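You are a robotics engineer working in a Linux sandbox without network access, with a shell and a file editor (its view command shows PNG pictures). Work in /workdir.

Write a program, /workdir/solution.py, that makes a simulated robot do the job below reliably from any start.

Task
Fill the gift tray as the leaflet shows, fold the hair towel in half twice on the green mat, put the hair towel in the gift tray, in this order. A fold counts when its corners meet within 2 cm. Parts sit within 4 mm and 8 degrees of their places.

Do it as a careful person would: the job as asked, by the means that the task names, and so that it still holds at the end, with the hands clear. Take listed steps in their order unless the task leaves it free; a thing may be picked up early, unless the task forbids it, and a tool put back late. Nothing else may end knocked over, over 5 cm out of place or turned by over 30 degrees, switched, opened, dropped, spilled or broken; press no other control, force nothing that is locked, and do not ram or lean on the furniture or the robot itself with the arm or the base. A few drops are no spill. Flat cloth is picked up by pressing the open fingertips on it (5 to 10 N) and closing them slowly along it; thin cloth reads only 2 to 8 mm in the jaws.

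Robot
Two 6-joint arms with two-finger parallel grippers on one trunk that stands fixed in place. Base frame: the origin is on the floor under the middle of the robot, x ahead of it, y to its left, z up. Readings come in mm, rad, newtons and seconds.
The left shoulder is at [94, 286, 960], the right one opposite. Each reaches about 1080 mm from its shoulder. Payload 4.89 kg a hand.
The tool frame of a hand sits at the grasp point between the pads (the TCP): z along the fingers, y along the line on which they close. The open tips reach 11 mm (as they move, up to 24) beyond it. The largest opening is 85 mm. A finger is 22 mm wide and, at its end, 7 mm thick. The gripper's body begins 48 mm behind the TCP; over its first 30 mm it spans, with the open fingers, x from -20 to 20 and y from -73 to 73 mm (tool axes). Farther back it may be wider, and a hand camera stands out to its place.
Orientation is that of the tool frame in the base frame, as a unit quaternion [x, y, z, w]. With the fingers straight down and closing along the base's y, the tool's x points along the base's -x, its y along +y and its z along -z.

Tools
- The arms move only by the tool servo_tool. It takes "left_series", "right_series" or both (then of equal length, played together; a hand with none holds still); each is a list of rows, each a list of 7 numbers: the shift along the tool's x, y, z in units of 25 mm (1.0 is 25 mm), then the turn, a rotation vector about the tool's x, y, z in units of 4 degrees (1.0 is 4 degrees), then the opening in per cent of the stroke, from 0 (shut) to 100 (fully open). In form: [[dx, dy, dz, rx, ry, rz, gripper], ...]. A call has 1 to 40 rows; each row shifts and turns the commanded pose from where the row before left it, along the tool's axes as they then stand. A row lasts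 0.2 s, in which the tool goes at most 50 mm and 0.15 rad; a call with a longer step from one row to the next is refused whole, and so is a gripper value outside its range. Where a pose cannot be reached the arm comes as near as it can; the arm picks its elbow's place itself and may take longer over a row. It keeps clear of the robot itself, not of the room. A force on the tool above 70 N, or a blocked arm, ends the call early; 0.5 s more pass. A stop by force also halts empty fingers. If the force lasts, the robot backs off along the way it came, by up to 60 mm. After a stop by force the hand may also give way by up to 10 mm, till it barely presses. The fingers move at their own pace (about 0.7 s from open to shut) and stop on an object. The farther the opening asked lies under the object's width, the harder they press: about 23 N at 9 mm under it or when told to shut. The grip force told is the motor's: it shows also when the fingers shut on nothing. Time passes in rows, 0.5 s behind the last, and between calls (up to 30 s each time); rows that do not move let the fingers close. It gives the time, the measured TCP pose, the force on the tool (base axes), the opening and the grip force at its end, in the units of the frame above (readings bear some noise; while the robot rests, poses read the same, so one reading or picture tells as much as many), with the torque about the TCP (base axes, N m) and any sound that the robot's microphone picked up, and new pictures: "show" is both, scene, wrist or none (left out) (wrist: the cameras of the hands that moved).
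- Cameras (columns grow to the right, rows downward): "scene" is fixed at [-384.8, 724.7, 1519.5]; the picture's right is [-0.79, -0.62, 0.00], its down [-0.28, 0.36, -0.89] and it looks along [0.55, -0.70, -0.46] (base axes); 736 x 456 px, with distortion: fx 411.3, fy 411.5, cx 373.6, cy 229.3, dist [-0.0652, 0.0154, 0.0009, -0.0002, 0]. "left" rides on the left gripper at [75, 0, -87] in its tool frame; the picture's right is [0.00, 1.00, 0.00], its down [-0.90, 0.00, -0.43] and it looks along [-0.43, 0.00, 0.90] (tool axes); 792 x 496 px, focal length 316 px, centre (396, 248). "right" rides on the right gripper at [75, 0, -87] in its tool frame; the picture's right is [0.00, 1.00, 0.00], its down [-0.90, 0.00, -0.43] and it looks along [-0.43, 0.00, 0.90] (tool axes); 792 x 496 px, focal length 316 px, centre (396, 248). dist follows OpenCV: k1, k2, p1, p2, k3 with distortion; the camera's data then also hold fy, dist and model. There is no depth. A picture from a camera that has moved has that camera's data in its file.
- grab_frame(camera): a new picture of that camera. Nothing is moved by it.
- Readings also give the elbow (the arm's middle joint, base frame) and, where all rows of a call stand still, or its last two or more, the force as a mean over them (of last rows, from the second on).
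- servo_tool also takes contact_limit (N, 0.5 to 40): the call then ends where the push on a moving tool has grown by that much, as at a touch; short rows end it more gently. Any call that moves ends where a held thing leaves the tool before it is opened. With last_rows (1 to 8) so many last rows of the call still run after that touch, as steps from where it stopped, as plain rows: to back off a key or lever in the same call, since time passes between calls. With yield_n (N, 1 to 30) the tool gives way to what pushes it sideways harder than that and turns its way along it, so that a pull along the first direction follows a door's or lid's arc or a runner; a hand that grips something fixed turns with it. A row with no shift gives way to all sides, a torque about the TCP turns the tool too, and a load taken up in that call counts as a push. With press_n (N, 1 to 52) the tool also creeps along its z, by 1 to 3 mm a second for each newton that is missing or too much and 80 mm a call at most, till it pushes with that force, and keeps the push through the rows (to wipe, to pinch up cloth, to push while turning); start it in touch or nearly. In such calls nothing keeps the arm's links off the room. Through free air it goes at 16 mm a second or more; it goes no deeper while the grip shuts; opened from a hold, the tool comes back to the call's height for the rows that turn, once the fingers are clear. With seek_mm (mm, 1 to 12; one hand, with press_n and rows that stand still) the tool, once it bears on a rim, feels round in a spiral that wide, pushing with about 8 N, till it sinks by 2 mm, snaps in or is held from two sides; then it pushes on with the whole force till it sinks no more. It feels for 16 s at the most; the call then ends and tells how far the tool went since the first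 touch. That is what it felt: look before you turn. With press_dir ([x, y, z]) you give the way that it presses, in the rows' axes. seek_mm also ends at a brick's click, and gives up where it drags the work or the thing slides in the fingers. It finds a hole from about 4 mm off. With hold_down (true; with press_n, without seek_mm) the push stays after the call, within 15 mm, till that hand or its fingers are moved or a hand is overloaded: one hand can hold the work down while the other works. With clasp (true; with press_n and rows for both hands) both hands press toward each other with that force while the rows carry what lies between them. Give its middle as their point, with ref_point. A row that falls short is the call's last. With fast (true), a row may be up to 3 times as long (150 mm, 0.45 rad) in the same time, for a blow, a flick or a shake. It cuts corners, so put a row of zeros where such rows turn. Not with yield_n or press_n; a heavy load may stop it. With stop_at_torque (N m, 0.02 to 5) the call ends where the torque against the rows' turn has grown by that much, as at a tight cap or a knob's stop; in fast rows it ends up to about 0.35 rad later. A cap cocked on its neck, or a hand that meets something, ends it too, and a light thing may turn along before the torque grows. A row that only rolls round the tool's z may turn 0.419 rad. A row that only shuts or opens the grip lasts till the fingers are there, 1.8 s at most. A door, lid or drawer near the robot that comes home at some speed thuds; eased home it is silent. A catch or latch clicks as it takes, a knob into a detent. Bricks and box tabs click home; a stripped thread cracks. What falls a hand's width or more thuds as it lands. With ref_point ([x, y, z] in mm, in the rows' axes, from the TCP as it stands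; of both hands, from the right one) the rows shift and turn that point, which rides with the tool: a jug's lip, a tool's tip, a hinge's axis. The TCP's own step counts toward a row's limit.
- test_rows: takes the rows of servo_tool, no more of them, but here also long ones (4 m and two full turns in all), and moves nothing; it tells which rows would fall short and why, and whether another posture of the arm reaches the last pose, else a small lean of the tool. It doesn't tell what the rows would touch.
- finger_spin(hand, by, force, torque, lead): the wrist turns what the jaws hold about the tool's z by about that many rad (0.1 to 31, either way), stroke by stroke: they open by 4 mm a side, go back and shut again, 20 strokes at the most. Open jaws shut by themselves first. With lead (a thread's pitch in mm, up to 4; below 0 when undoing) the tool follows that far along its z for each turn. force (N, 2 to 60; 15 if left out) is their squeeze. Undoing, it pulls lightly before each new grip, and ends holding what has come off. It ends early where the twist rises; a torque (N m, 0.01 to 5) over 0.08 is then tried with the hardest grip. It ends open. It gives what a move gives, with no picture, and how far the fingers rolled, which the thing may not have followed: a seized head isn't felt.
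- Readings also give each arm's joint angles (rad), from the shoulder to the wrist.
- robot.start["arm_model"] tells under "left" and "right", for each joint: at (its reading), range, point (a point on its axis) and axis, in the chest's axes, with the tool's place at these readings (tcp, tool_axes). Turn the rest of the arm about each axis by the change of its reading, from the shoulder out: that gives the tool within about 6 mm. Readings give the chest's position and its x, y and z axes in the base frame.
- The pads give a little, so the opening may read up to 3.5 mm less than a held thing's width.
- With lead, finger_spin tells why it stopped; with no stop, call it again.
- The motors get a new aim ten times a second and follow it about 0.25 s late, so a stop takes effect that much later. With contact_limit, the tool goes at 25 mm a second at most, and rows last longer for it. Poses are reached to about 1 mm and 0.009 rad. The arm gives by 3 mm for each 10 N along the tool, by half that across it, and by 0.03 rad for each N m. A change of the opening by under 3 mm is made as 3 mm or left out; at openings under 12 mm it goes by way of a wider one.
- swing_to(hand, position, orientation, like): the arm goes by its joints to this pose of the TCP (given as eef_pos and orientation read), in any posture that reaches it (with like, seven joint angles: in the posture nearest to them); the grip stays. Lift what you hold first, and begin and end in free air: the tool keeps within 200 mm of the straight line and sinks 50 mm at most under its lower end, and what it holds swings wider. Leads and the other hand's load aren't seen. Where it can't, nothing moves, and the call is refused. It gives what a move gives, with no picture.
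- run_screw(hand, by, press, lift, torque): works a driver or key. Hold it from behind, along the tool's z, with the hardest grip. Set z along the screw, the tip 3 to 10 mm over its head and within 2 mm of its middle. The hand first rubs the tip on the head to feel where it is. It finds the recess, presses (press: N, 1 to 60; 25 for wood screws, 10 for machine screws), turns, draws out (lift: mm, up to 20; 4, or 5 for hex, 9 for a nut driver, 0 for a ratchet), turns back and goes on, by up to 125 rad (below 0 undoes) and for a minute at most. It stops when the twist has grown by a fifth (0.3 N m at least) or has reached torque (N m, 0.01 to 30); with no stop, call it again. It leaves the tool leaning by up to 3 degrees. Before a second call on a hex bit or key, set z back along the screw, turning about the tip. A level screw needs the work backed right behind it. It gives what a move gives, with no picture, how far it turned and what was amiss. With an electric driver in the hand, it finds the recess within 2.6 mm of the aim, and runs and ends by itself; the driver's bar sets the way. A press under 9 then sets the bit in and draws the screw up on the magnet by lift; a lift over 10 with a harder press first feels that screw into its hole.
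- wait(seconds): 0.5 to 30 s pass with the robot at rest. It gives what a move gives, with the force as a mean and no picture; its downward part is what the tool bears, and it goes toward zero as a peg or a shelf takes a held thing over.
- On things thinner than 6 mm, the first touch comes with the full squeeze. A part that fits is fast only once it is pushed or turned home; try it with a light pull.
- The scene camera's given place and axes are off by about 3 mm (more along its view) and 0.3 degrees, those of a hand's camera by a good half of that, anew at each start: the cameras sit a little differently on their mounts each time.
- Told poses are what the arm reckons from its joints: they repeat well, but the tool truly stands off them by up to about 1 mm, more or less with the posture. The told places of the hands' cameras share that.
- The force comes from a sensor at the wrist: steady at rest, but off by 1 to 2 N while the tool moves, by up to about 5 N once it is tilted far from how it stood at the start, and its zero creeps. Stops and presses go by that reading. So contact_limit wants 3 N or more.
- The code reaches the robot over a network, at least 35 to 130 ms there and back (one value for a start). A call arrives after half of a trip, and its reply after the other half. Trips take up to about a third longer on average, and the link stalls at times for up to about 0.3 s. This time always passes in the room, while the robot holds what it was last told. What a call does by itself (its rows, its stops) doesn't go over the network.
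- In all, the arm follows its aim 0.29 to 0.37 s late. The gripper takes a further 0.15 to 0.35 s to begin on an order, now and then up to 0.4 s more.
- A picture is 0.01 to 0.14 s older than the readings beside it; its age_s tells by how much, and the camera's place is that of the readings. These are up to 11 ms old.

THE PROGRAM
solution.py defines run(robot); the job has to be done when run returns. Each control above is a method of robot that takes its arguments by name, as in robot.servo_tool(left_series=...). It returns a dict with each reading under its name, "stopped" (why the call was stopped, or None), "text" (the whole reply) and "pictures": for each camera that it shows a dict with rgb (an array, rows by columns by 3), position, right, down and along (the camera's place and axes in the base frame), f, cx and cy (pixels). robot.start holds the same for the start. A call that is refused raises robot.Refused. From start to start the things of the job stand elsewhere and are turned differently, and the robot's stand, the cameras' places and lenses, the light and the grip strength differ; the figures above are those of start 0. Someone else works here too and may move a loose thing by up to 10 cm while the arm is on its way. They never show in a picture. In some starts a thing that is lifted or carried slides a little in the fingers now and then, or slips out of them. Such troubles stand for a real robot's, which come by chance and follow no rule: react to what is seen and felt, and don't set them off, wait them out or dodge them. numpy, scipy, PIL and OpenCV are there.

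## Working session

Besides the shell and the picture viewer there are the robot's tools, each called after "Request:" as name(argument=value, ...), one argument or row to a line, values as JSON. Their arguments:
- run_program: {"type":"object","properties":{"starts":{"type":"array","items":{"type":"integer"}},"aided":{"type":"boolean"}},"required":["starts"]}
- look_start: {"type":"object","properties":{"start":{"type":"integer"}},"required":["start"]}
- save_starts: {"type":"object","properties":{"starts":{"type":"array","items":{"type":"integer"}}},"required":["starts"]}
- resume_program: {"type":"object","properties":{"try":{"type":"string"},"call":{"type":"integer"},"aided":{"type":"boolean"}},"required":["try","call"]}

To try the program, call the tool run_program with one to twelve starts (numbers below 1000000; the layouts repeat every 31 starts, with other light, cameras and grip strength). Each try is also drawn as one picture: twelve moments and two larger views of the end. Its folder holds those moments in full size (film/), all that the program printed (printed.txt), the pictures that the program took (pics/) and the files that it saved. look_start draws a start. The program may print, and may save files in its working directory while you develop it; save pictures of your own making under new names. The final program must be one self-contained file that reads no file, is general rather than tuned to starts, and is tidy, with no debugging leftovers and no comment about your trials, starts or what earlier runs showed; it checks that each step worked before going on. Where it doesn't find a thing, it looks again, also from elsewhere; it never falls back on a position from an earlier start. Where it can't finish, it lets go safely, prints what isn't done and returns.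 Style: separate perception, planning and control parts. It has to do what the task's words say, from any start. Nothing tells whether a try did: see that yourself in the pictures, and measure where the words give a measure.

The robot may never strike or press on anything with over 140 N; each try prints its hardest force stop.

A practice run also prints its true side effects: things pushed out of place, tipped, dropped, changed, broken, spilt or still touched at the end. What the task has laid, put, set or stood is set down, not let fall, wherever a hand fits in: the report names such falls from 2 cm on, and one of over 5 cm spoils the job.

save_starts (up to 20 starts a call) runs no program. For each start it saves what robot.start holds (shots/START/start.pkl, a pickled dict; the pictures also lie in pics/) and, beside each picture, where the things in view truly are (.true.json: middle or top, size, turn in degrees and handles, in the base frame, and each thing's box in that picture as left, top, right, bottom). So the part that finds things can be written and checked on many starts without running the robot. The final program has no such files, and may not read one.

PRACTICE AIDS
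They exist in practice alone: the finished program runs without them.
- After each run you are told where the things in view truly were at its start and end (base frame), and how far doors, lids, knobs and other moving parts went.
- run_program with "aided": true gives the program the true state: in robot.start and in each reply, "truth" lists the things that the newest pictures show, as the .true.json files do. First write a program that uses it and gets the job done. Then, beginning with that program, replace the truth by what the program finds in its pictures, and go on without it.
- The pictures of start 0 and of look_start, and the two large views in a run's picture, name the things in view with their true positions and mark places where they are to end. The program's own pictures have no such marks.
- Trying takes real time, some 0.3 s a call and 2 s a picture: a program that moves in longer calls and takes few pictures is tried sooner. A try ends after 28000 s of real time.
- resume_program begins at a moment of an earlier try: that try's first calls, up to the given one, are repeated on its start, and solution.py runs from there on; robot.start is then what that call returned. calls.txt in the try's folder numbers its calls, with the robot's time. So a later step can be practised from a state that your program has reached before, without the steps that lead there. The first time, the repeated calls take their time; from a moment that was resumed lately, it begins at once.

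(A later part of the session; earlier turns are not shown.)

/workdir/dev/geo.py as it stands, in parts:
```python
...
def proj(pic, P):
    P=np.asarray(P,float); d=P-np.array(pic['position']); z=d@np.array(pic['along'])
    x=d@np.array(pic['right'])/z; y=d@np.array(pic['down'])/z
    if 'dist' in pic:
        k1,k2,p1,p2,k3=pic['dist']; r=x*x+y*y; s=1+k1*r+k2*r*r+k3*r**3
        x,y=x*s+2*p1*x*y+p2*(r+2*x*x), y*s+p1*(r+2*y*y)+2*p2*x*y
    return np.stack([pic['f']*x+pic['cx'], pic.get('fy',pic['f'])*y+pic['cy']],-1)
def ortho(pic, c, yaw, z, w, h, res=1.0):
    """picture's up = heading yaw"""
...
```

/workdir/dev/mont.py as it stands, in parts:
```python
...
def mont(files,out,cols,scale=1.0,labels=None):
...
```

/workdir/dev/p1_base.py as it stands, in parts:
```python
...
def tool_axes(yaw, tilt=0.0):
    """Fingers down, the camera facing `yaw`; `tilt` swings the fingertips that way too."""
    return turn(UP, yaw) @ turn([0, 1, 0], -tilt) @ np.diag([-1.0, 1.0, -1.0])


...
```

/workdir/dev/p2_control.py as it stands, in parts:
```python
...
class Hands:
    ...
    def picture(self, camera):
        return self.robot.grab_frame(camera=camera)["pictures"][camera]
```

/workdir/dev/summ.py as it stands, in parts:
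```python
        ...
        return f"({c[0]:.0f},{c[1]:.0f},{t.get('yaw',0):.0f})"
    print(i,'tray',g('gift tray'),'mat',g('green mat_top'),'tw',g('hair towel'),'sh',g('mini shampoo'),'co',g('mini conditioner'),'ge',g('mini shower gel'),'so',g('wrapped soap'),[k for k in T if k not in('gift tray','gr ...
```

View /workdir/view/a.png

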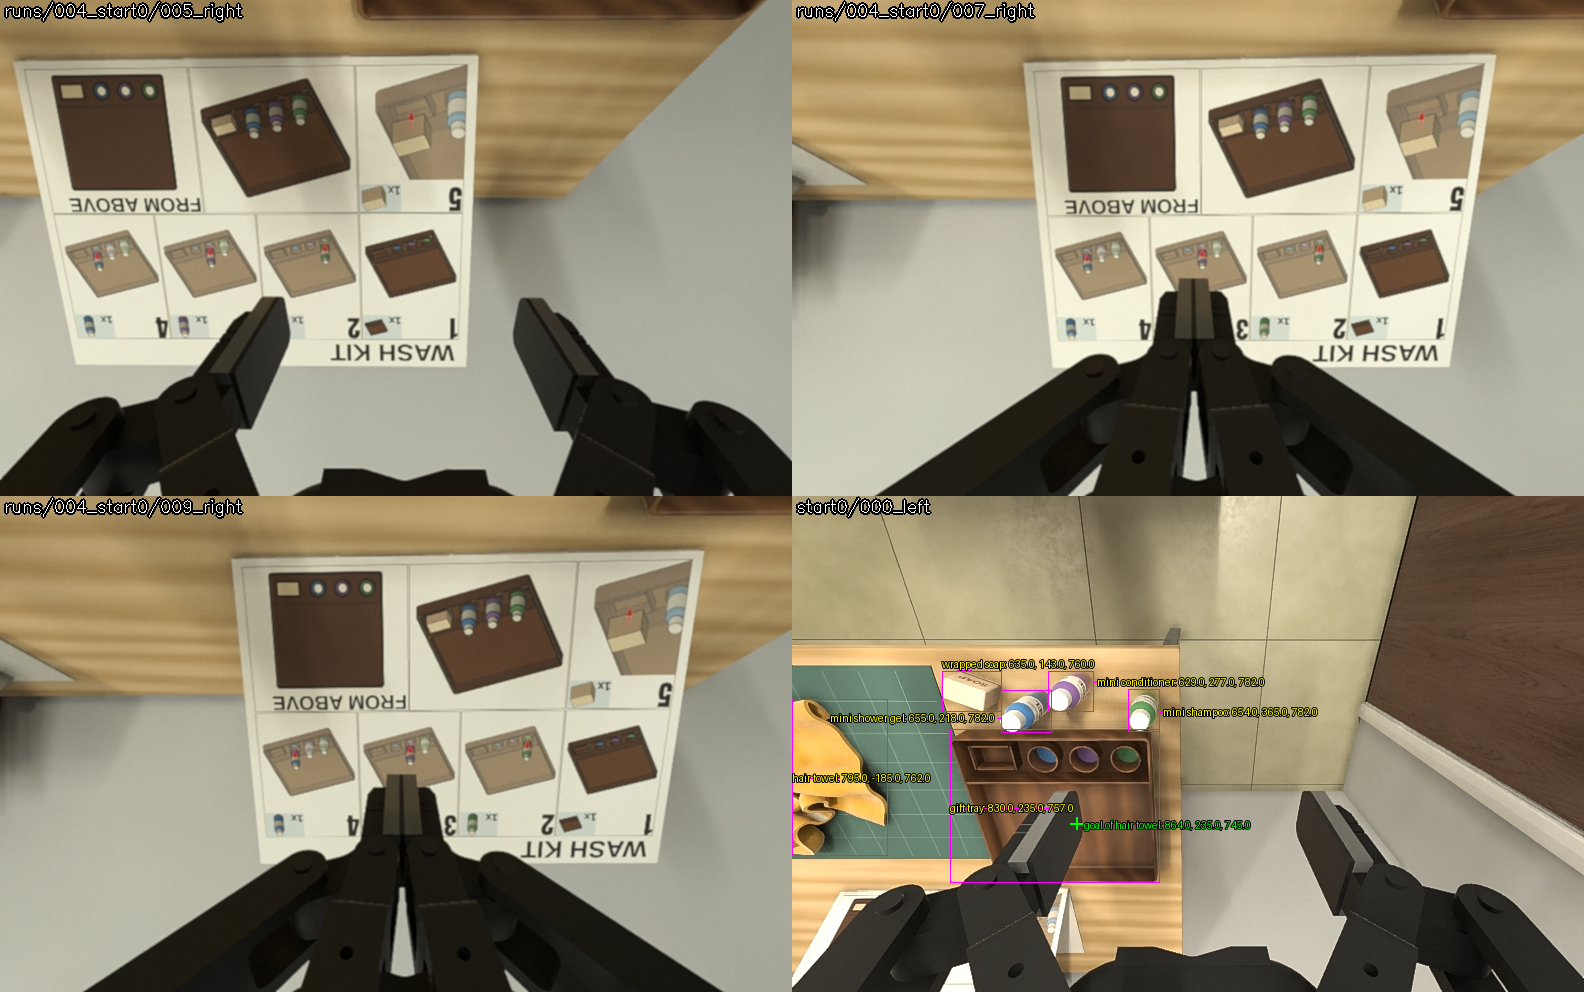

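```bash
cd /workdir
cat > dev/truth.py <<'E'
import json,glob,pickle,numpy as np
def things(i):
    T={}
    for f in sorted(glob.glob(f'/workdir/shots/{i}/pics/*.true.json')):
        for t in json.load(open(f))['things']: T[t['name']+('T' if 'top' in t and 'tray' in t['name'] else '')]=t
    return T
def start(i): return pickle.load(open(f'/workdir/shots/{i}/start.pkl','rb'))
ALL=list(range(40))+[62,93,124,155,186,217,248,279,310,341]
E
python3 - <<'E'
import sys; sys.path.insert(0,'dev')
from truth import *; from geo import *
S={k:[] for k in ('mat','wood','tray','towel','soap','cap')}
for i in ALL:
    T=things(i); s=start(i)
    if 'green mat' not in T: continue
    m=T['green mat']; a=np.radians(m['yaw']+90); u=np.array([np.cos(a),np.sin(a)]); v=np.array([-u[1],u[0]]); o=np.array(m['top'][:2])
    P=lambda U,V,z:[[*(o+p*u+q*v),z] for p in U for q in V]
    pts=dict(mat=P(np.linspace(-160,160,12),np.linspace(170,230,5),742),wood=P(np.linspace(-185,180,22),[-260,-280],740),tray=P(np.linspace(20,160,8),np.linspace(300,480,8),745),
      towel=[np.array(T['hair towel']['centre'])+[a,b,0] for a in range(-40,41,10) for b in range(-40,41,10)],
      soap=[np.array(T['wrapped soap']['centre'])+[a,b,20] for a in (-5,0,5) for b in (-5,0,5)] if 'wrapped soap' in T else [],
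      cap=[np.array(T[n]['centre'])+[a,b,42] for a in (-3,0,3) for b in (-3,0,3) for n in ('mini shampoo','mini conditioner') if n in T])
    for c in ('left','right'):
        pic=s['pictures'][c]; im=cv2.blur(pic['rgb'].astype(np.float32),(3,3))
        for k,p in pts.items():
            if not len(p): continue
            q=proj(pic,p).astype(int); ok=(q[:,0]>=0)&(q[:,0]<792)&(q[:,1]>=0)&(q[:,1]<285)
            if ok.sum()<8: continue
            x=im[q[ok,1],q[ok,0]]+4; f=np.c_[np.log(x[:,0]/x[:,1]),np.log(x[:,1]/x[:,2]),x[:,1]-4]
            S[k].append(np.percentile(f,[15,50,85],axis=0))
for k,x in S.items():
    x=np.array(x); print(k,len(x))
    for j,n in enumerate(('r/g','g/b','G')): print('  ',n,'lo',x[:,0,j].min().round(2),'med',np.percentile(x[:,1,j],[0,10,50,90,100]).round(2),'hi',x[:,2,j].max().round(2))
E
```

```text
mat 90
   r/g lo -0.45 med [-0.43 -0.3  -0.26 -0.21 -0.14] hi -0.12
   g/b lo -0.0 med [0.01 0.09 0.14 0.19 0.22] hi 0.23
   G lo 60.98 med [ 65.5   80.48  97.11 117.06 134.44] hi 140.11
wood 42
   r/g lo 0.01 med [0.03 0.16 0.19 0.23 0.27] hi 0.29
   g/b lo 0.26 med [0.26 0.35 0.4  0.44 0.47] hi 0.51
   G lo 98.58 med [106.11 119.07 137.25 169.53 192.61] hi 202.78
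tray 17
   r/g lo 0.16 med [0.18 0.24 0.31 0.37 0.38] hi 0.4
   g/b lo 0.17 med [0.19 0.25 0.38 0.41 0.45] hi 0.48
   G lo 36.78 med [43.78 44.63 58.89 82.07 92.61] hi 99.22
towel 18
   r/g lo 0.12 med [0.22 0.24 0.3  0.33 0.34] hi 0.38
   g/b lo 0.33 med [0.75 0.77 0.86 0.93 1.02] hi 1.07
   G lo 80.66 med [104.22 112.46 127.67 163.16 180.11] hi 187.33
soap 82
   r/g lo -0.09 med [-0.09  0.02  0.06  0.1   0.15] hi 0.16
   g/b lo 0.06 med [0.07 0.14 0.19 0.23 0.25] hi 0.26
   G lo 153.02 med [153.44 171.67 199.56 240.04 254.78] hi 254.98
cap 44
   r/g lo -0.15 med [-0.14 -0.02  0.01  0.05  0.1 ] hi 0.1
   g/b lo -0.02 med [-0.02  0.04  0.1   0.14  0.16] hi 0.18
   G lo 142.18 med [159.89 176.52 202.53 237.33 254.72] hi 254.89
```

```bash
cd /workdir && cat > dev/load.py <<'E'
import json, cv2, numpy as np
def load(path):
    path = str(path).replace('.png','').replace('.json','')
    d = json.load(open(path + '.json')); d['rgb'] = cv2.imread(path + '.png')[..., ::-1].copy(); return d
E
cat runs/004_start0/pics/001_left.json; python3 - <<'E'
import sys; sys.path.insert(0,'dev')
from truth import *; from geo import *; from load import *
P=np.array([[*start(i)['left_eef_pos'],*start(i)['right_eef_pos']] for i in ALL]); print(); print(P.min(0),P.max(0)); print(P[[3,17,18,24,20]])
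ims=[]
for f,z in (('runs/004_start0/pics/001_left',775),('runs/029_start0/pics/061_left',775),('runs/004_start0/pics/001_left',765),('runs/029_start0/pics/061_left',765)):
    im,to=ortho(load(f),(730,235),0,z,300,90,0.2); im=np.clip(im*1.6,0,255).astype(np.uint8)
    for y in range(-140,141,10): p=to((688,235+y)); cv2.line(im,p,(p[0],p[1]-(20 if y%50==0 else 8)),(255,255,255))
    for x in range(690,771,10): p=to((x,384)); cv2.line(im,p,(p[0]+12,p[1]),(255,255,255))
    ims.append(im)
cv2.imwrite('view/a.png',np.vstack(ims[:3]))
E
```

```text
{"position": [652.0, 289.9, 1051.7], "right": [0.0017, 1.0, 0.0013], "down": [0.9835, -0.002, 0.181], "along": [0.181, 0.0009, -0.9835], "f": 315.8, "cx": 396.0, "cy": 248.0, "age_s": 0.03}
[ 458.3   40.4  979.3  525.6 -393.5  987.4] [ 691.   564.5 1087.8  684.8   -0.  1087.2]
[[ 541.   444.5 1061.4  543.7 -136.1 1004.1]
 [ 691.   353.9  986.5  605.  -171.  1055.1]
 [ 639.7  320.7 1041.6  622.3 -308.4 1012.5]
 [ 624.8  360.5  997.4  615.  -189.8  995. ]
 [ 558.9   40.4 1057.7  555.9 -393.5 1008.6]]
```

View /workdir/view/a.png

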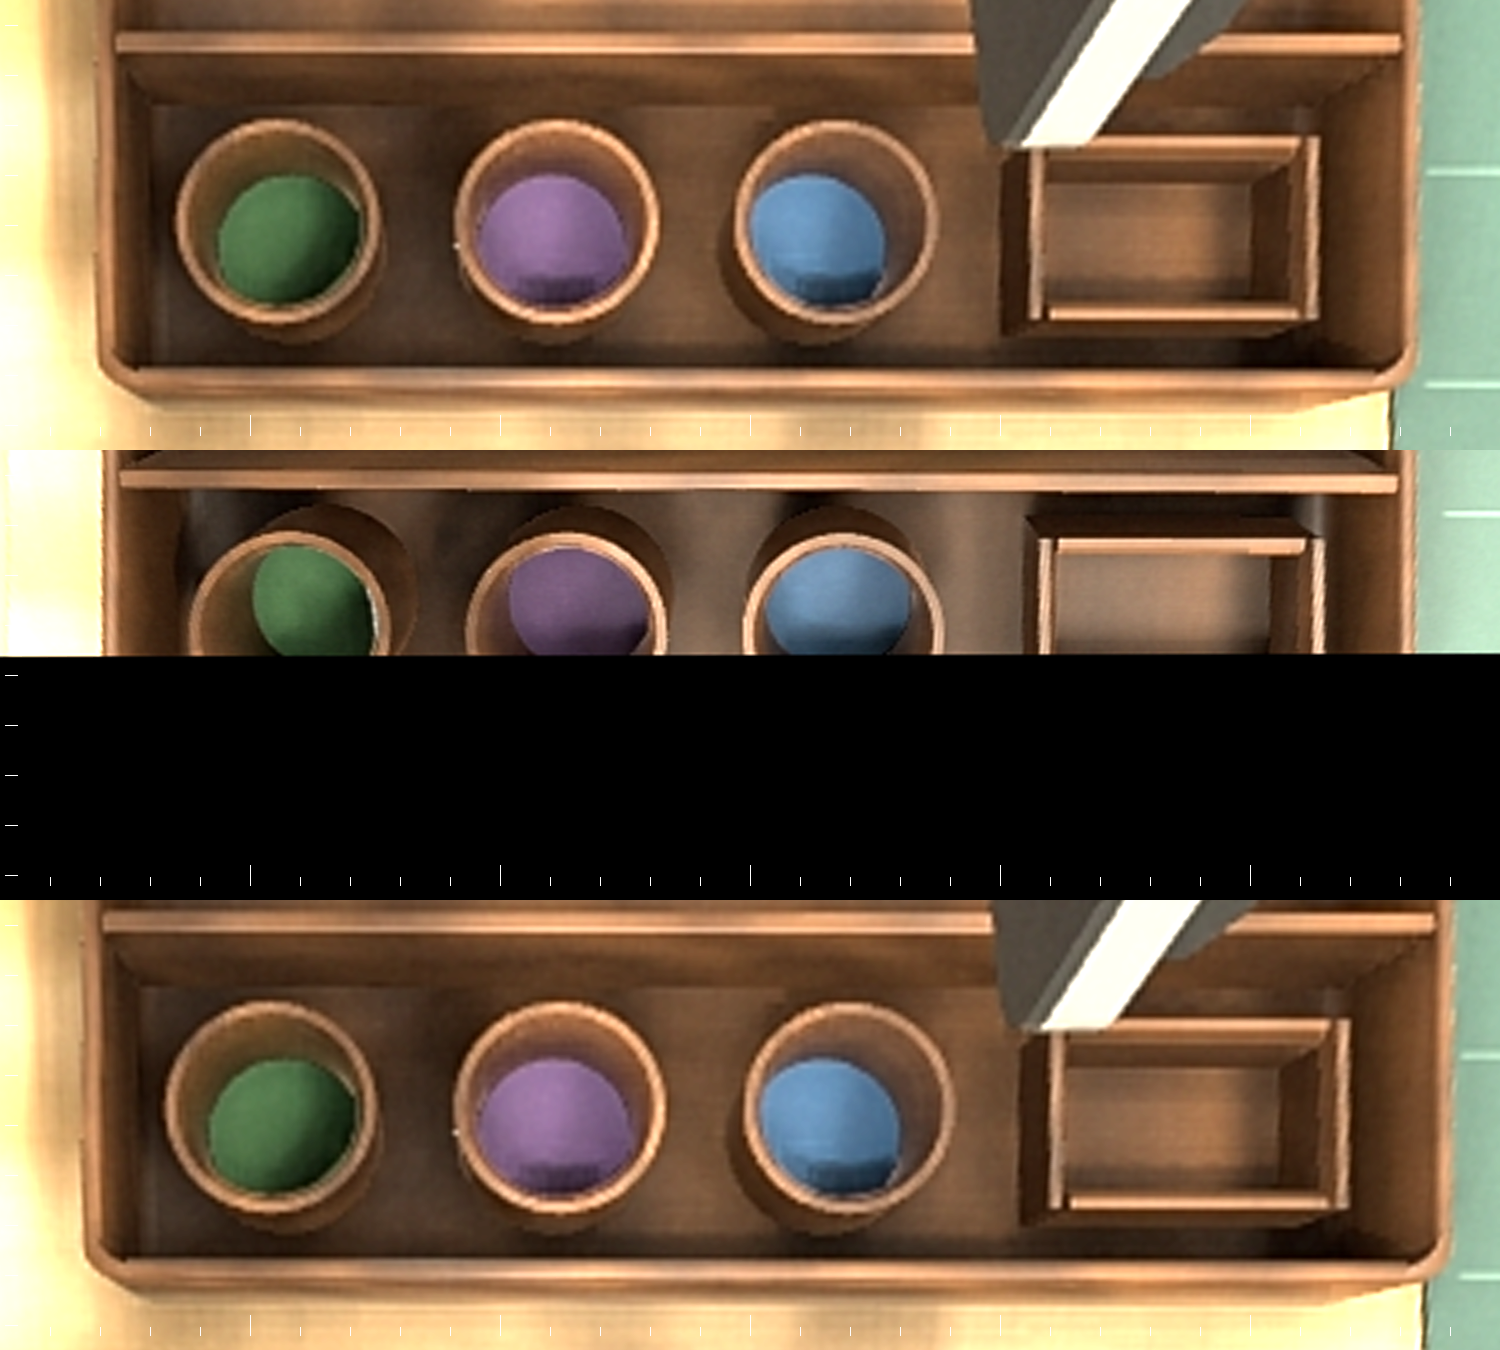

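```bash
cd /workdir && python3 - <<'E'
import sys; sys.path.insert(0,'dev')
from truth import *
print({(p['rgb'].shape,'dist' in p) for i in ALL for c,p in start(i)['pictures'].items() if c!='scene'}, np.percentile([p['f'] for i in ALL for c,p in start(i)['pictures'].items() if c!='scene'],[0,50,100]), {p['cx'] for i in ALL for c,p in start(i)['pictures'].items() if c!='scene'})
print([ (things(i)['gift leaflet']['centre'][:2],things(i)['gift leaflet']['yaw']) for i in (3,17,18,24,20) if 'gift leaflet' in things(i)])
L=[]
for i in ALL:
    T=things(i)
    if 'gift leaflet' in T and 'green mat' in T:
        m=T['green mat']; a=np.radians(m['yaw']+90); u=np.array([np.cos(a),np.sin(a)]); v=np.array([-u[1],u[0]]); d=np.array(T['gift leaflet']['centre'][:2])-m['top'][:2]; L.append((d@u,d@v,(T['gift leaflet']['yaw']-m['yaw']+180)%360-180))
print(np.min(L,0),np.max(L,0),len(L)); print(list(start(0).keys())); print(start(0)['text'][:600])
E
mkdir -p src; cat > src/a_base.py <<'E'
"""Fill the gift tray, fold the hair towel twice on the mat and lay it in the tray."""

import itertools
from dataclasses import dataclass

import cv2
import numpy as np
from scipy import ndimage, optimize
from scipy.spatial.transform import Rotation

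HANDS = ("left", "right")
UP = np.array([0.0, 0.0, 1.0])
DEG = np.pi / 180

# Sizes of the things and of the gripper, in mm. On the table, u points to the back and v to the left.
TABLE = 740.0
MAT_TOP = TABLE + 2
MAT_SIZE = (336.0, 480.0)
TRAY_SIZE = (268.0, 268.0)
TRAY_FLOOR = TABLE + 5
TRAY_RIM = TABLE + 35
WELL_RIM = TABLE + 27
WELL_RADIUS = 19.5
WELL_ROW = -98.0
POCKET_SIZE = (35.0, 56.5)
DIVIDER = -63.0
BAY = 34.0
BAY_SIZE = (190.0, 258.0)
BOTTLE_RADIUS, BOTTLE_HEIGHT, SHOULDER_HEIGHT, CAP_RADIUS = 16.0, 84.0, 64.0, 11.5
SOAP_SIZE = (28.0, 50.0, 40.0)
TOWEL_WIDTH, TOWEL_LENGTH, LAYER = 272.0, 415.0, 6.0
STROKE = 85.0
FINGER_TIP = 21.0
CAMERA = np.array([75.0, 0.0, -87.0])


@dataclass(frozen=True)
class Part:
    name: str
    hue: float | None
    seat: float


# The leaflet's order, with each bottle's hue and each part's place along the tray's front row.
PARTS = (Part("shampoo", 120.0, 97.0), Part("conditioner", 285.0, 39.5),
         Part("shower gel", 208.0, -18.0), Part("soap", None, -86.0))


class Setback(Exception):
    """A step did not work out and has to be tried again or given up."""


# ================================================================ geometry

def unit(v):
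    v = np.asarray(v, float)
    return v / max(np.linalg.norm(v), 1e-9)


def length(v):
    return float(np.linalg.norm(v))


def heading(angle):
    return np.array([np.cos(angle), np.sin(angle)])


def bearing(v):
    return float(np.arctan2(v[1], v[0]))


def leftward(v):
    return np.array([-v[1], v[0]])


def wrap(angle, period=2 * np.pi):
    return (angle + period / 2) % period - period / 2


def at(xy, z):
    """Points on the table, lifted to a height."""
    xy = np.asarray(xy, float)[..., :2]
    return np.concatenate([xy, np.broadcast_to(z, xy.shape[:-1])[..., None]], axis=-1)


def turn(axis, angle):
    return Rotation.from_rotvec(unit(axis) * angle).as_matrix()


def swing(direction, angle):
    """The turn that swings a downward finger's tip toward a level direction."""
    return turn(np.cross(at(direction, 0.0), UP), angle)


def tool_axes(yaw, tilt=0.0):
    """Fingers down, the camera facing `yaw`; `tilt` swings the fingertips that way too."""
    return swing(heading(yaw), tilt) @ turn(UP, yaw) @ np.diag([-1.0, 1.0, -1.0])


def other_hand(hand):
    return HANDS[1 - HANDS.index(hand)]


@dataclass
class Frame:
    """A place and a direction on the table."""
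    o: np.ndarray
    yaw: float

    @property
    def u(self):
        return heading(self.yaw)

    @property
    def v(self):
        return leftward(self.u)

    def point(self, u, v):
        return self.o + np.multiply.outer(u, self.u) + np.multiply.outer(v, self.v)

    def local(self, xy):
        return (np.asarray(xy)[..., :2] - self.o) @ np.array([self.u, self.v]).T

    def moved(self, u, v, angle=0.0):
        return Frame(self.point(u, v), self.yaw + angle)

    def facing(self, direction, period=np.pi):
        """The same rectangle, with the one of its like directions that is nearest to a given one."""
        return Frame(self.o, bearing(direction) + wrap(self.yaw - bearing(direction), period))

    def corners(self, size):
        return self.point(np.array([-1, 1, 1, -1]) * size[0] / 2, np.array([-1, -1, 1, 1]) * size[1] / 2)


@dataclass
class Pose:
    p: np.ndarray
    R: np.ndarray

    def shifted(self, by):
        return Pose(self.p + by, self.R)

    def raised(self, z):
        return Pose(at(self.p, z), self.R)

    def toward(self, other, share):
        spin = Rotation.from_matrix(self.R.T @ other.R).as_rotvec()
        return Pose(self.p + share * (other.p - self.p),
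                    self.R @ Rotation.from_rotvec(share * spin).as_matrix())

    def angle_to(self, other):
        return float(np.arccos(np.clip((np.trace(self.R.T @ other.R) - 1) / 2, -1, 1)))


E
cat > src/b_see.py <<'E'
# ============================================================== perception

class Colours:
    """Colour classes of a picture, from ratios that the light's strength does not change."""

    def __init__(self, rgb):
        r, g, b = np.moveaxis(rgb + 4.0, -1, 0)
        self.rgb, self.red, self.yellow, self.level = rgb, np.log(r / g), np.log(g / b), g

    def mat(self):
        return (self.red < -0.09) & (np.abs(self.yellow - 0.1) < 0.22) & (self.level > 25)

    def terry(self):
        return (self.yellow > 0.63) & (self.red > 0.08) & (self.red < 0.55)

    def wood(self):
        return (self.red > 0.1) & (self.red < 0.7) & (self.yellow > 0.12) & (self.yellow < 0.63)

    def hued(self, hue):
        h, s, v = np.moveaxis(cv2.cvtColor(self.rgb / np.float32(255), cv2.COLOR_RGB2HSV), -1, 0)
        return (np.abs(wrap(h - hue, 360)) < 24) & (s > 0.25) & (v > 0.1)


@dataclass
class Plan:
    """A top view of one level: rows run along the frame's u, columns along its v."""
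    rgb: np.ndarray
    seen: np.ndarray
    frame: Frame
    step: float

    def place(self, row, column):
        rows, columns = self.seen.shape
        return self.frame.point((row - (rows - 1) / 2) * self.step, (column - (columns - 1) / 2) * self.step)

    def places(self):
        return self.place(*np.indices(self.seen.shape))


class View:
    """A hand camera's picture; `error` is how far the camera's given place is off."""

    def __init__(self, picture, opening, error=0.0):
        self.rgb = picture["rgb"].astype(np.float32)
        self.eye = np.array(picture["position"]) - error
        self.axes = np.array([picture[k] for k in ("right", "down", "along")])
        self.focal, self.centre = picture["f"], np.array([picture["cx"], picture["cy"]]) - 0.5
        side = np.array([[0.11, 0.075], [0.16, 0.28], [0.38, 0.31], [1.1, 0.8], [1.1, 2.0]])
        side += np.array([[0.37, 0.05], [0.48, 0.06], [0.66, 0.1], [0.5, 0.0], [0.5, 0.0]]) * opening / STROKE
        gripper = self.centre + self.focal * np.vstack([side, side[::-1] * [-1, 1]])
        self.clear = cv2.fillPoly(np.ones(self.rgb.shape[:2], np.float32), [gripper.astype(np.int32)], 0)

    def project(self, points):
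        ray = (points - self.eye) @ self.axes.T
        return self.centre + self.focal * ray[..., :2] / np.maximum(ray[..., 2:], 1e-3)

    def sample(self, image, points):
        """The image's values at a grid of points in the room."""
        return cv2.remap(image, self.project(points).astype(np.float32), None, cv2.INTER_LINEAR)

    def plan(self, frame, size, z, step):
        plan = Plan(None, np.zeros((int(size[0] / step), int(size[1] / step)), bool), frame, step)
        points = at(plan.places(), z)
        blur = max(0.6, 0.4 * step * self.focal / (self.eye[2] - z))
        plan.rgb = self.sample(cv2.GaussianBlur(self.rgb, (0, 0), blur), points)
        plan.seen = self.sample(self.clear, points) > 0.99
        return plan


def disc(radius, step, inner=-1.0):
    """An averaging kernel in the shape of a disc or ring."""
    reach = int(20 / step)
    r = np.hypot(*np.mgrid[-reach:reach + 1, -reach:reach + 1]) * step
    kernel = np.clip((radius - r) / step + 0.5, 0, 1) * np.clip((r - inner) / step + 0.5, 0, 1)
    return (kernel / kernel.sum()).astype(np.float32)


def best_rectangle(plan, votes, size, yaws, allowed=True):
    """The rectangle that has the most votes inside and the fewest around it, and its share of them."""
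    reach = int((np.hypot(*size) / 2 + 45) / plan.step)
    offsets = np.moveaxis(np.mgrid[-reach:reach + 1, -reach:reach + 1], 0, -1) * plan.step
    best = (-np.inf, None)
    for yaw in yaws:
        outside = (np.abs(Frame(np.zeros(2), yaw).local(offsets)) - np.array(size) / 2).max(-1)
        kernel = (np.clip(-outside / plan.step * 2, -1, 1) * (outside < 30)).astype(np.float32)
        score = np.where(allowed, cv2.filter2D(votes.astype(np.float32), -1, kernel,
                                               borderType=cv2.BORDER_CONSTANT), -np.inf)
        peak = np.unravel_index(score.argmax(), score.shape)
        if score[peak] > best[0]:
            best = (score[peak], Frame(plan.place(*peak), plan.frame.yaw + yaw))
    return best[1], best[0] * plan.step ** 2 / np.prod(size)


def find_mat_and_tray(views):
    """Rough frames of the mat and the tray, both facing the back of the table, or None."""
    room = Frame(np.array([720.0, 50.0]), 0.0), (1150, 1600)
    plans = [view.plan(*room, MAT_TOP, 5.0) for view in views]
    tones = [Colours(plan.rgb) for plan in plans]
    votes = sum(p.seen * (c.mat() * 1.0 - c.wood()) for p, c in zip(plans, tones))
    mat, share = best_rectangle(plans[0], np.sign(votes), MAT_SIZE, np.arange(0, 180, 1.5) * DEG)
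    if share < 0.45:
        return None
    votes, marks = 0, 0
    for view, plan, tone in zip(views, plans, tones):
        green = plan.seen & tone.mat() & (np.abs(mat.local(plan.places())) < np.array(MAT_SIZE) / 2).all(-1)
        if green.sum() > 200:
            higher = view.plan(*room, TRAY_RIM - 8, 5.0)
            colours = Colours(higher.rgb)
            dark = colours.level < np.median(tone.level[green])
            votes += higher.seen * (colours.wood() * (dark * 2.0 - 1) - colours.mat())
            marks += higher.seen & (colours.hued(PARTS[1].hue) | colours.hued(PARTS[2].hue))
    places = plans[0].places()
    beside = np.linalg.norm(places - mat.o, axis=-1) < 600
    tray, share = best_rectangle(plans[0], np.sign(votes), TRAY_SIZE, np.arange(0, 90, 1.5) * DEG, beside)
    marks = (marks > 0) & (np.linalg.norm(places - tray.o, axis=-1) < 300)
    if share < 0.45 or marks.sum() < 10:
        return None
    mat = mat.facing(tray.o - np.median(places[marks], axis=0))
    return mat, tray.facing(mat.u, np.pi / 2)


def rim_model():
    """Points on the tops of the tray's inner walls, with the directions across these walls."""
    ring = heading(np.arange(0, 360, 10) * DEG).T
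    points = [at([WELL_ROW, part.seat] + WELL_RADIUS * ring, WELL_RIM) for part in PARTS[:3]]
    across = [ring] * 3
    for axis, side in itertools.product(np.eye(2), (-1, 1)):
        along = np.outer(np.linspace(-0.42, 0.42, 12), axis[::-1] * POCKET_SIZE)
        points.append(at([WELL_ROW, PARTS[3].seat] + side * axis * POCKET_SIZE / 2 + along, WELL_RIM))
        across.append(np.tile(axis, (12, 1)))
    points.append(at([[DIVIDER, v] for v in np.linspace(-120, 120, 48)], TRAY_RIM))
    across.append(np.tile([1.0, 0.0], (48, 1)))
    return np.vstack(points), at(np.vstack(across), 0.0)


def fit_tray(view, guess, reach=8.0):
    """The tray's frame from the light tops of its inner walls, or None where they are not near the guess."""
    points, across = rim_model()
    level = np.log(cv2.GaussianBlur(view.rgb[..., 0], (0, 0), 0.7) + 4)

    def contrast(moves):
        frames = [guess.moved(u, v, angle * DEG) for u, v, angle in moves]
        on, before, behind = (np.array([at(f.point(p[:, 0], p[:, 1]), p[:, 2]) for f in frames])
                              for p in (points, points - 2.8 * across, points + 2.8 * across))
        ridge = view.sample(level, on) - (view.sample(level, before) + view.sample(level, behind)) / 2
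        seen = view.sample(view.clear, on) > 0.99
        return (np.clip(ridge, -0.25, 0.4) * seen).sum(1) / np.maximum(seen.sum(1), 80)

    move = np.zeros(3)
    for span, step in ((reach, 1.5), (1.5, 0.5), (0.4, 0.1)):
        offsets = np.arange(-span, span + step / 2, step)
        moves = move + np.array(list(itertools.product(offsets, offsets, offsets[::2] / 2)))
        scores = contrast(moves)
        move = moves[scores.argmax()]
    return (guess.moved(move[0], move[1], move[2] * DEG), scores.max())


E
cat > dev/t_layout.py <<'E'
import sys,time; sys.path.insert(0,'dev')
from truth import *
exec(open('src/a_base.py').read()+open('src/b_see.py').read())
for i in ALL[:40]:
    s=start(i); T=things(i); t=time.time()
    r=find_mat_and_tray([View(s['pictures'][h],85) for h in HANDS])
    if r is None: print(i,None); continue
    m=T.get('green mat'); tr=T.get('gift tray')
    print(i, (r[0].o-m['top'][:2]).round() if m else r[0], round(wrap(r[0].yaw/DEG-m['yaw']-90,360),1) if m else '', (r[1].o-tr['centre'][:2]).round() if tr else r[0].local(r[1].o).round(), round(wrap(r[1].yaw-r[0].yaw)/DEG,1), end=' | ')
print(time.time()-t)
E
python3 dev/t_layout.py
```

```text
{((496, 792, 3), False)} [315.8 315.8 315.8] {396.0}
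[([732.0, 515.0], 11.0), ([760.0, 409.0], -4.0), ([796.0, 433.0], -10.0), ([675.0, 425.0], 5.0), ([944.0, 92.0], -49.0)]
[334.  59. -10.] [358. 180.   5.] 4
['stopped', 'text', 'time', 'left_eef_pos', 'left_orientation', 'left_wrist_force', 'left_wrist_torque', 'left_opening', 'left_finger_force', 'left_joint angles', 'left_elbow', 'right_eef_pos', 'right_orientation', 'right_wrist_force', 'right_wrist_torque', 'right_opening', 'right_finger_force', 'right_joint angles', 'right_elbow', 'chest position', 'chest axes', 'pictures', 'arm_model']
time: 0.0
left_eef_pos: [598.7, 419.0, 1069.0]
left_orientation: [0.002, 1.0, 0.0, 0.0]
left_wrist_force: [0.0, 0.0, 0.0]
left_wrist_torque: [0.0, 0.0, 0.0]
left_opening: 85.2
left_finger_force: 0.1
left_joint angles: [-0.25, 0.086, 0.0, 1.67, 1.758, 1.571, -0.251]
left_elbow: [96.9, 421.9, 1382.9]
right_eef_pos: [543.2, -137.5, 1051.2]
right_orientation: [-0.001, 1.0, 0.001, 0.0]
right_wrist_force: [0.0, 0.0, 0.0]
right_wrist_torque: [0.0, 0.0, 0.0]
right_opening: 85.2
right_finger_force: 0.1
right_joint angles: [0.286, 0.145, 0.0, 1.651, 1.796, 1.569, 0.284]
right_elbow: [116.0, -396.0, 1381
0 [-2. -2.] -1.5 [-68.  -8.] -1.5 | 1 [-2.  2.] 1.5 [-32. -32.] -3.0 | 2 [-2.  2.] 1.5 [-72.   8.] 3.0 | 3 Frame(o=array([852.5, 182.5]), yaw=np.float64(1.5969762655748114))  [ 12. -58.] 1.5 | 4 None
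5 None
6 [-2. -2.] 0.0 [-28.  -2.] 6.0 | 7 [-2. -2.] 0.0 [-48.  -8.] 1.5 | 8 [-2. -2.] -1.5 [-48.  -8.] 21.0 | 9 None
10 [-2. -2.] 0.0 [-12. -28.] 1.5 | 11 [ 2. -2.] 0.0 [ 10. 380.] 18.0 | 12 [-2.  2.] 1.5 [ 15. 370.] 19.5 | 13 [-2.  2.] 0.0 [-52.   2.] 3.0 | 14 None
15 [-2. -8.] -1.5 [-52.  12.] 25.5 | 16 [-2.  2.] 0.0 [  2. -38.] -4.5 | 17 [-2.  2.] 1.5 [ 12. -12.] -3.0 | 18 [-2.  2.] 1.5 [18. 28.] -3.0 | 19 [-2.  2.] 1.5 [ 25. 394.] 16.5 | 20 [-2.  2.] 0.0 [10.  2.] 0.0 | 21 [-2. -2.] 0.0 [-38. -42.] -1.5 | 22 None
23 [-2. -2.] 0.0 [-68.   8.] 25.5 | 24 [-2. -2.] 0.0 [ 12. -18.] 1.5 | 25 [-2.  2.] 1.5 [-52.   2.] 3.0 | 26 [-2.  2.] 1.5 [ -1. 355.] -6.0 | 27 [-2. -2.] 0.0 [-12. -28.] 1.5 | 28 None
29 [-2.  2.] 1.5 [-28. -12.] 7.5 | 30 [2. 2.] 0.0 [-72.   2.] 4.5 | 31 [-8. -2.] 0.0 [-62.   8.] -10.5 | 32 None
33 [ 2. -2.] 0.0 [-2.  2.] -3.0 | 34 None
35 None
36 [-2.  2.] 0.0 [-22.  -2.] 3.0 | 37 [-2. -2.] -1.5 [-28.   2.] 9.0 | 38 None
39 [ 2. -2.] 0.0 [-38. -22.] 15.0 | 0.8640360832214355
```

```bash
cd /workdir && cat > dev/t2.py <<'E'
import sys,time; sys.path.insert(0,'dev')
from truth import *; from mont import mont
exec(open('src/a_base.py').read()+open('src/b_see.py').read())
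ims=[]
for i in (0,2,4,15,3,28):
    s=start(i)
    for h in ('left',):
        v=View(s['pictures'][h],85); p=v.plan(Frame(np.array([720.0, 50.0]), 0.0),(900,1300),767,4.); c=Colours(p.rgb)
        g=p.seen&c.mat(); L=np.median(c.level[g]) if g.any() else 90
        m=np.dstack([c.wood()&(c.level<L),c.mat(),c.wood()&(c.level>=L)])*255*p.seen[...,None]
        ims+= [(p.rgb[...,::-1]*(0.4+0.6*p.seen[...,None])).astype(np.uint8), m.astype(np.uint8)]
mont(ims,'view/a.png',4,1.0,['']*12)
E
python3 dev/t2.py
```

```text
(no output)
```

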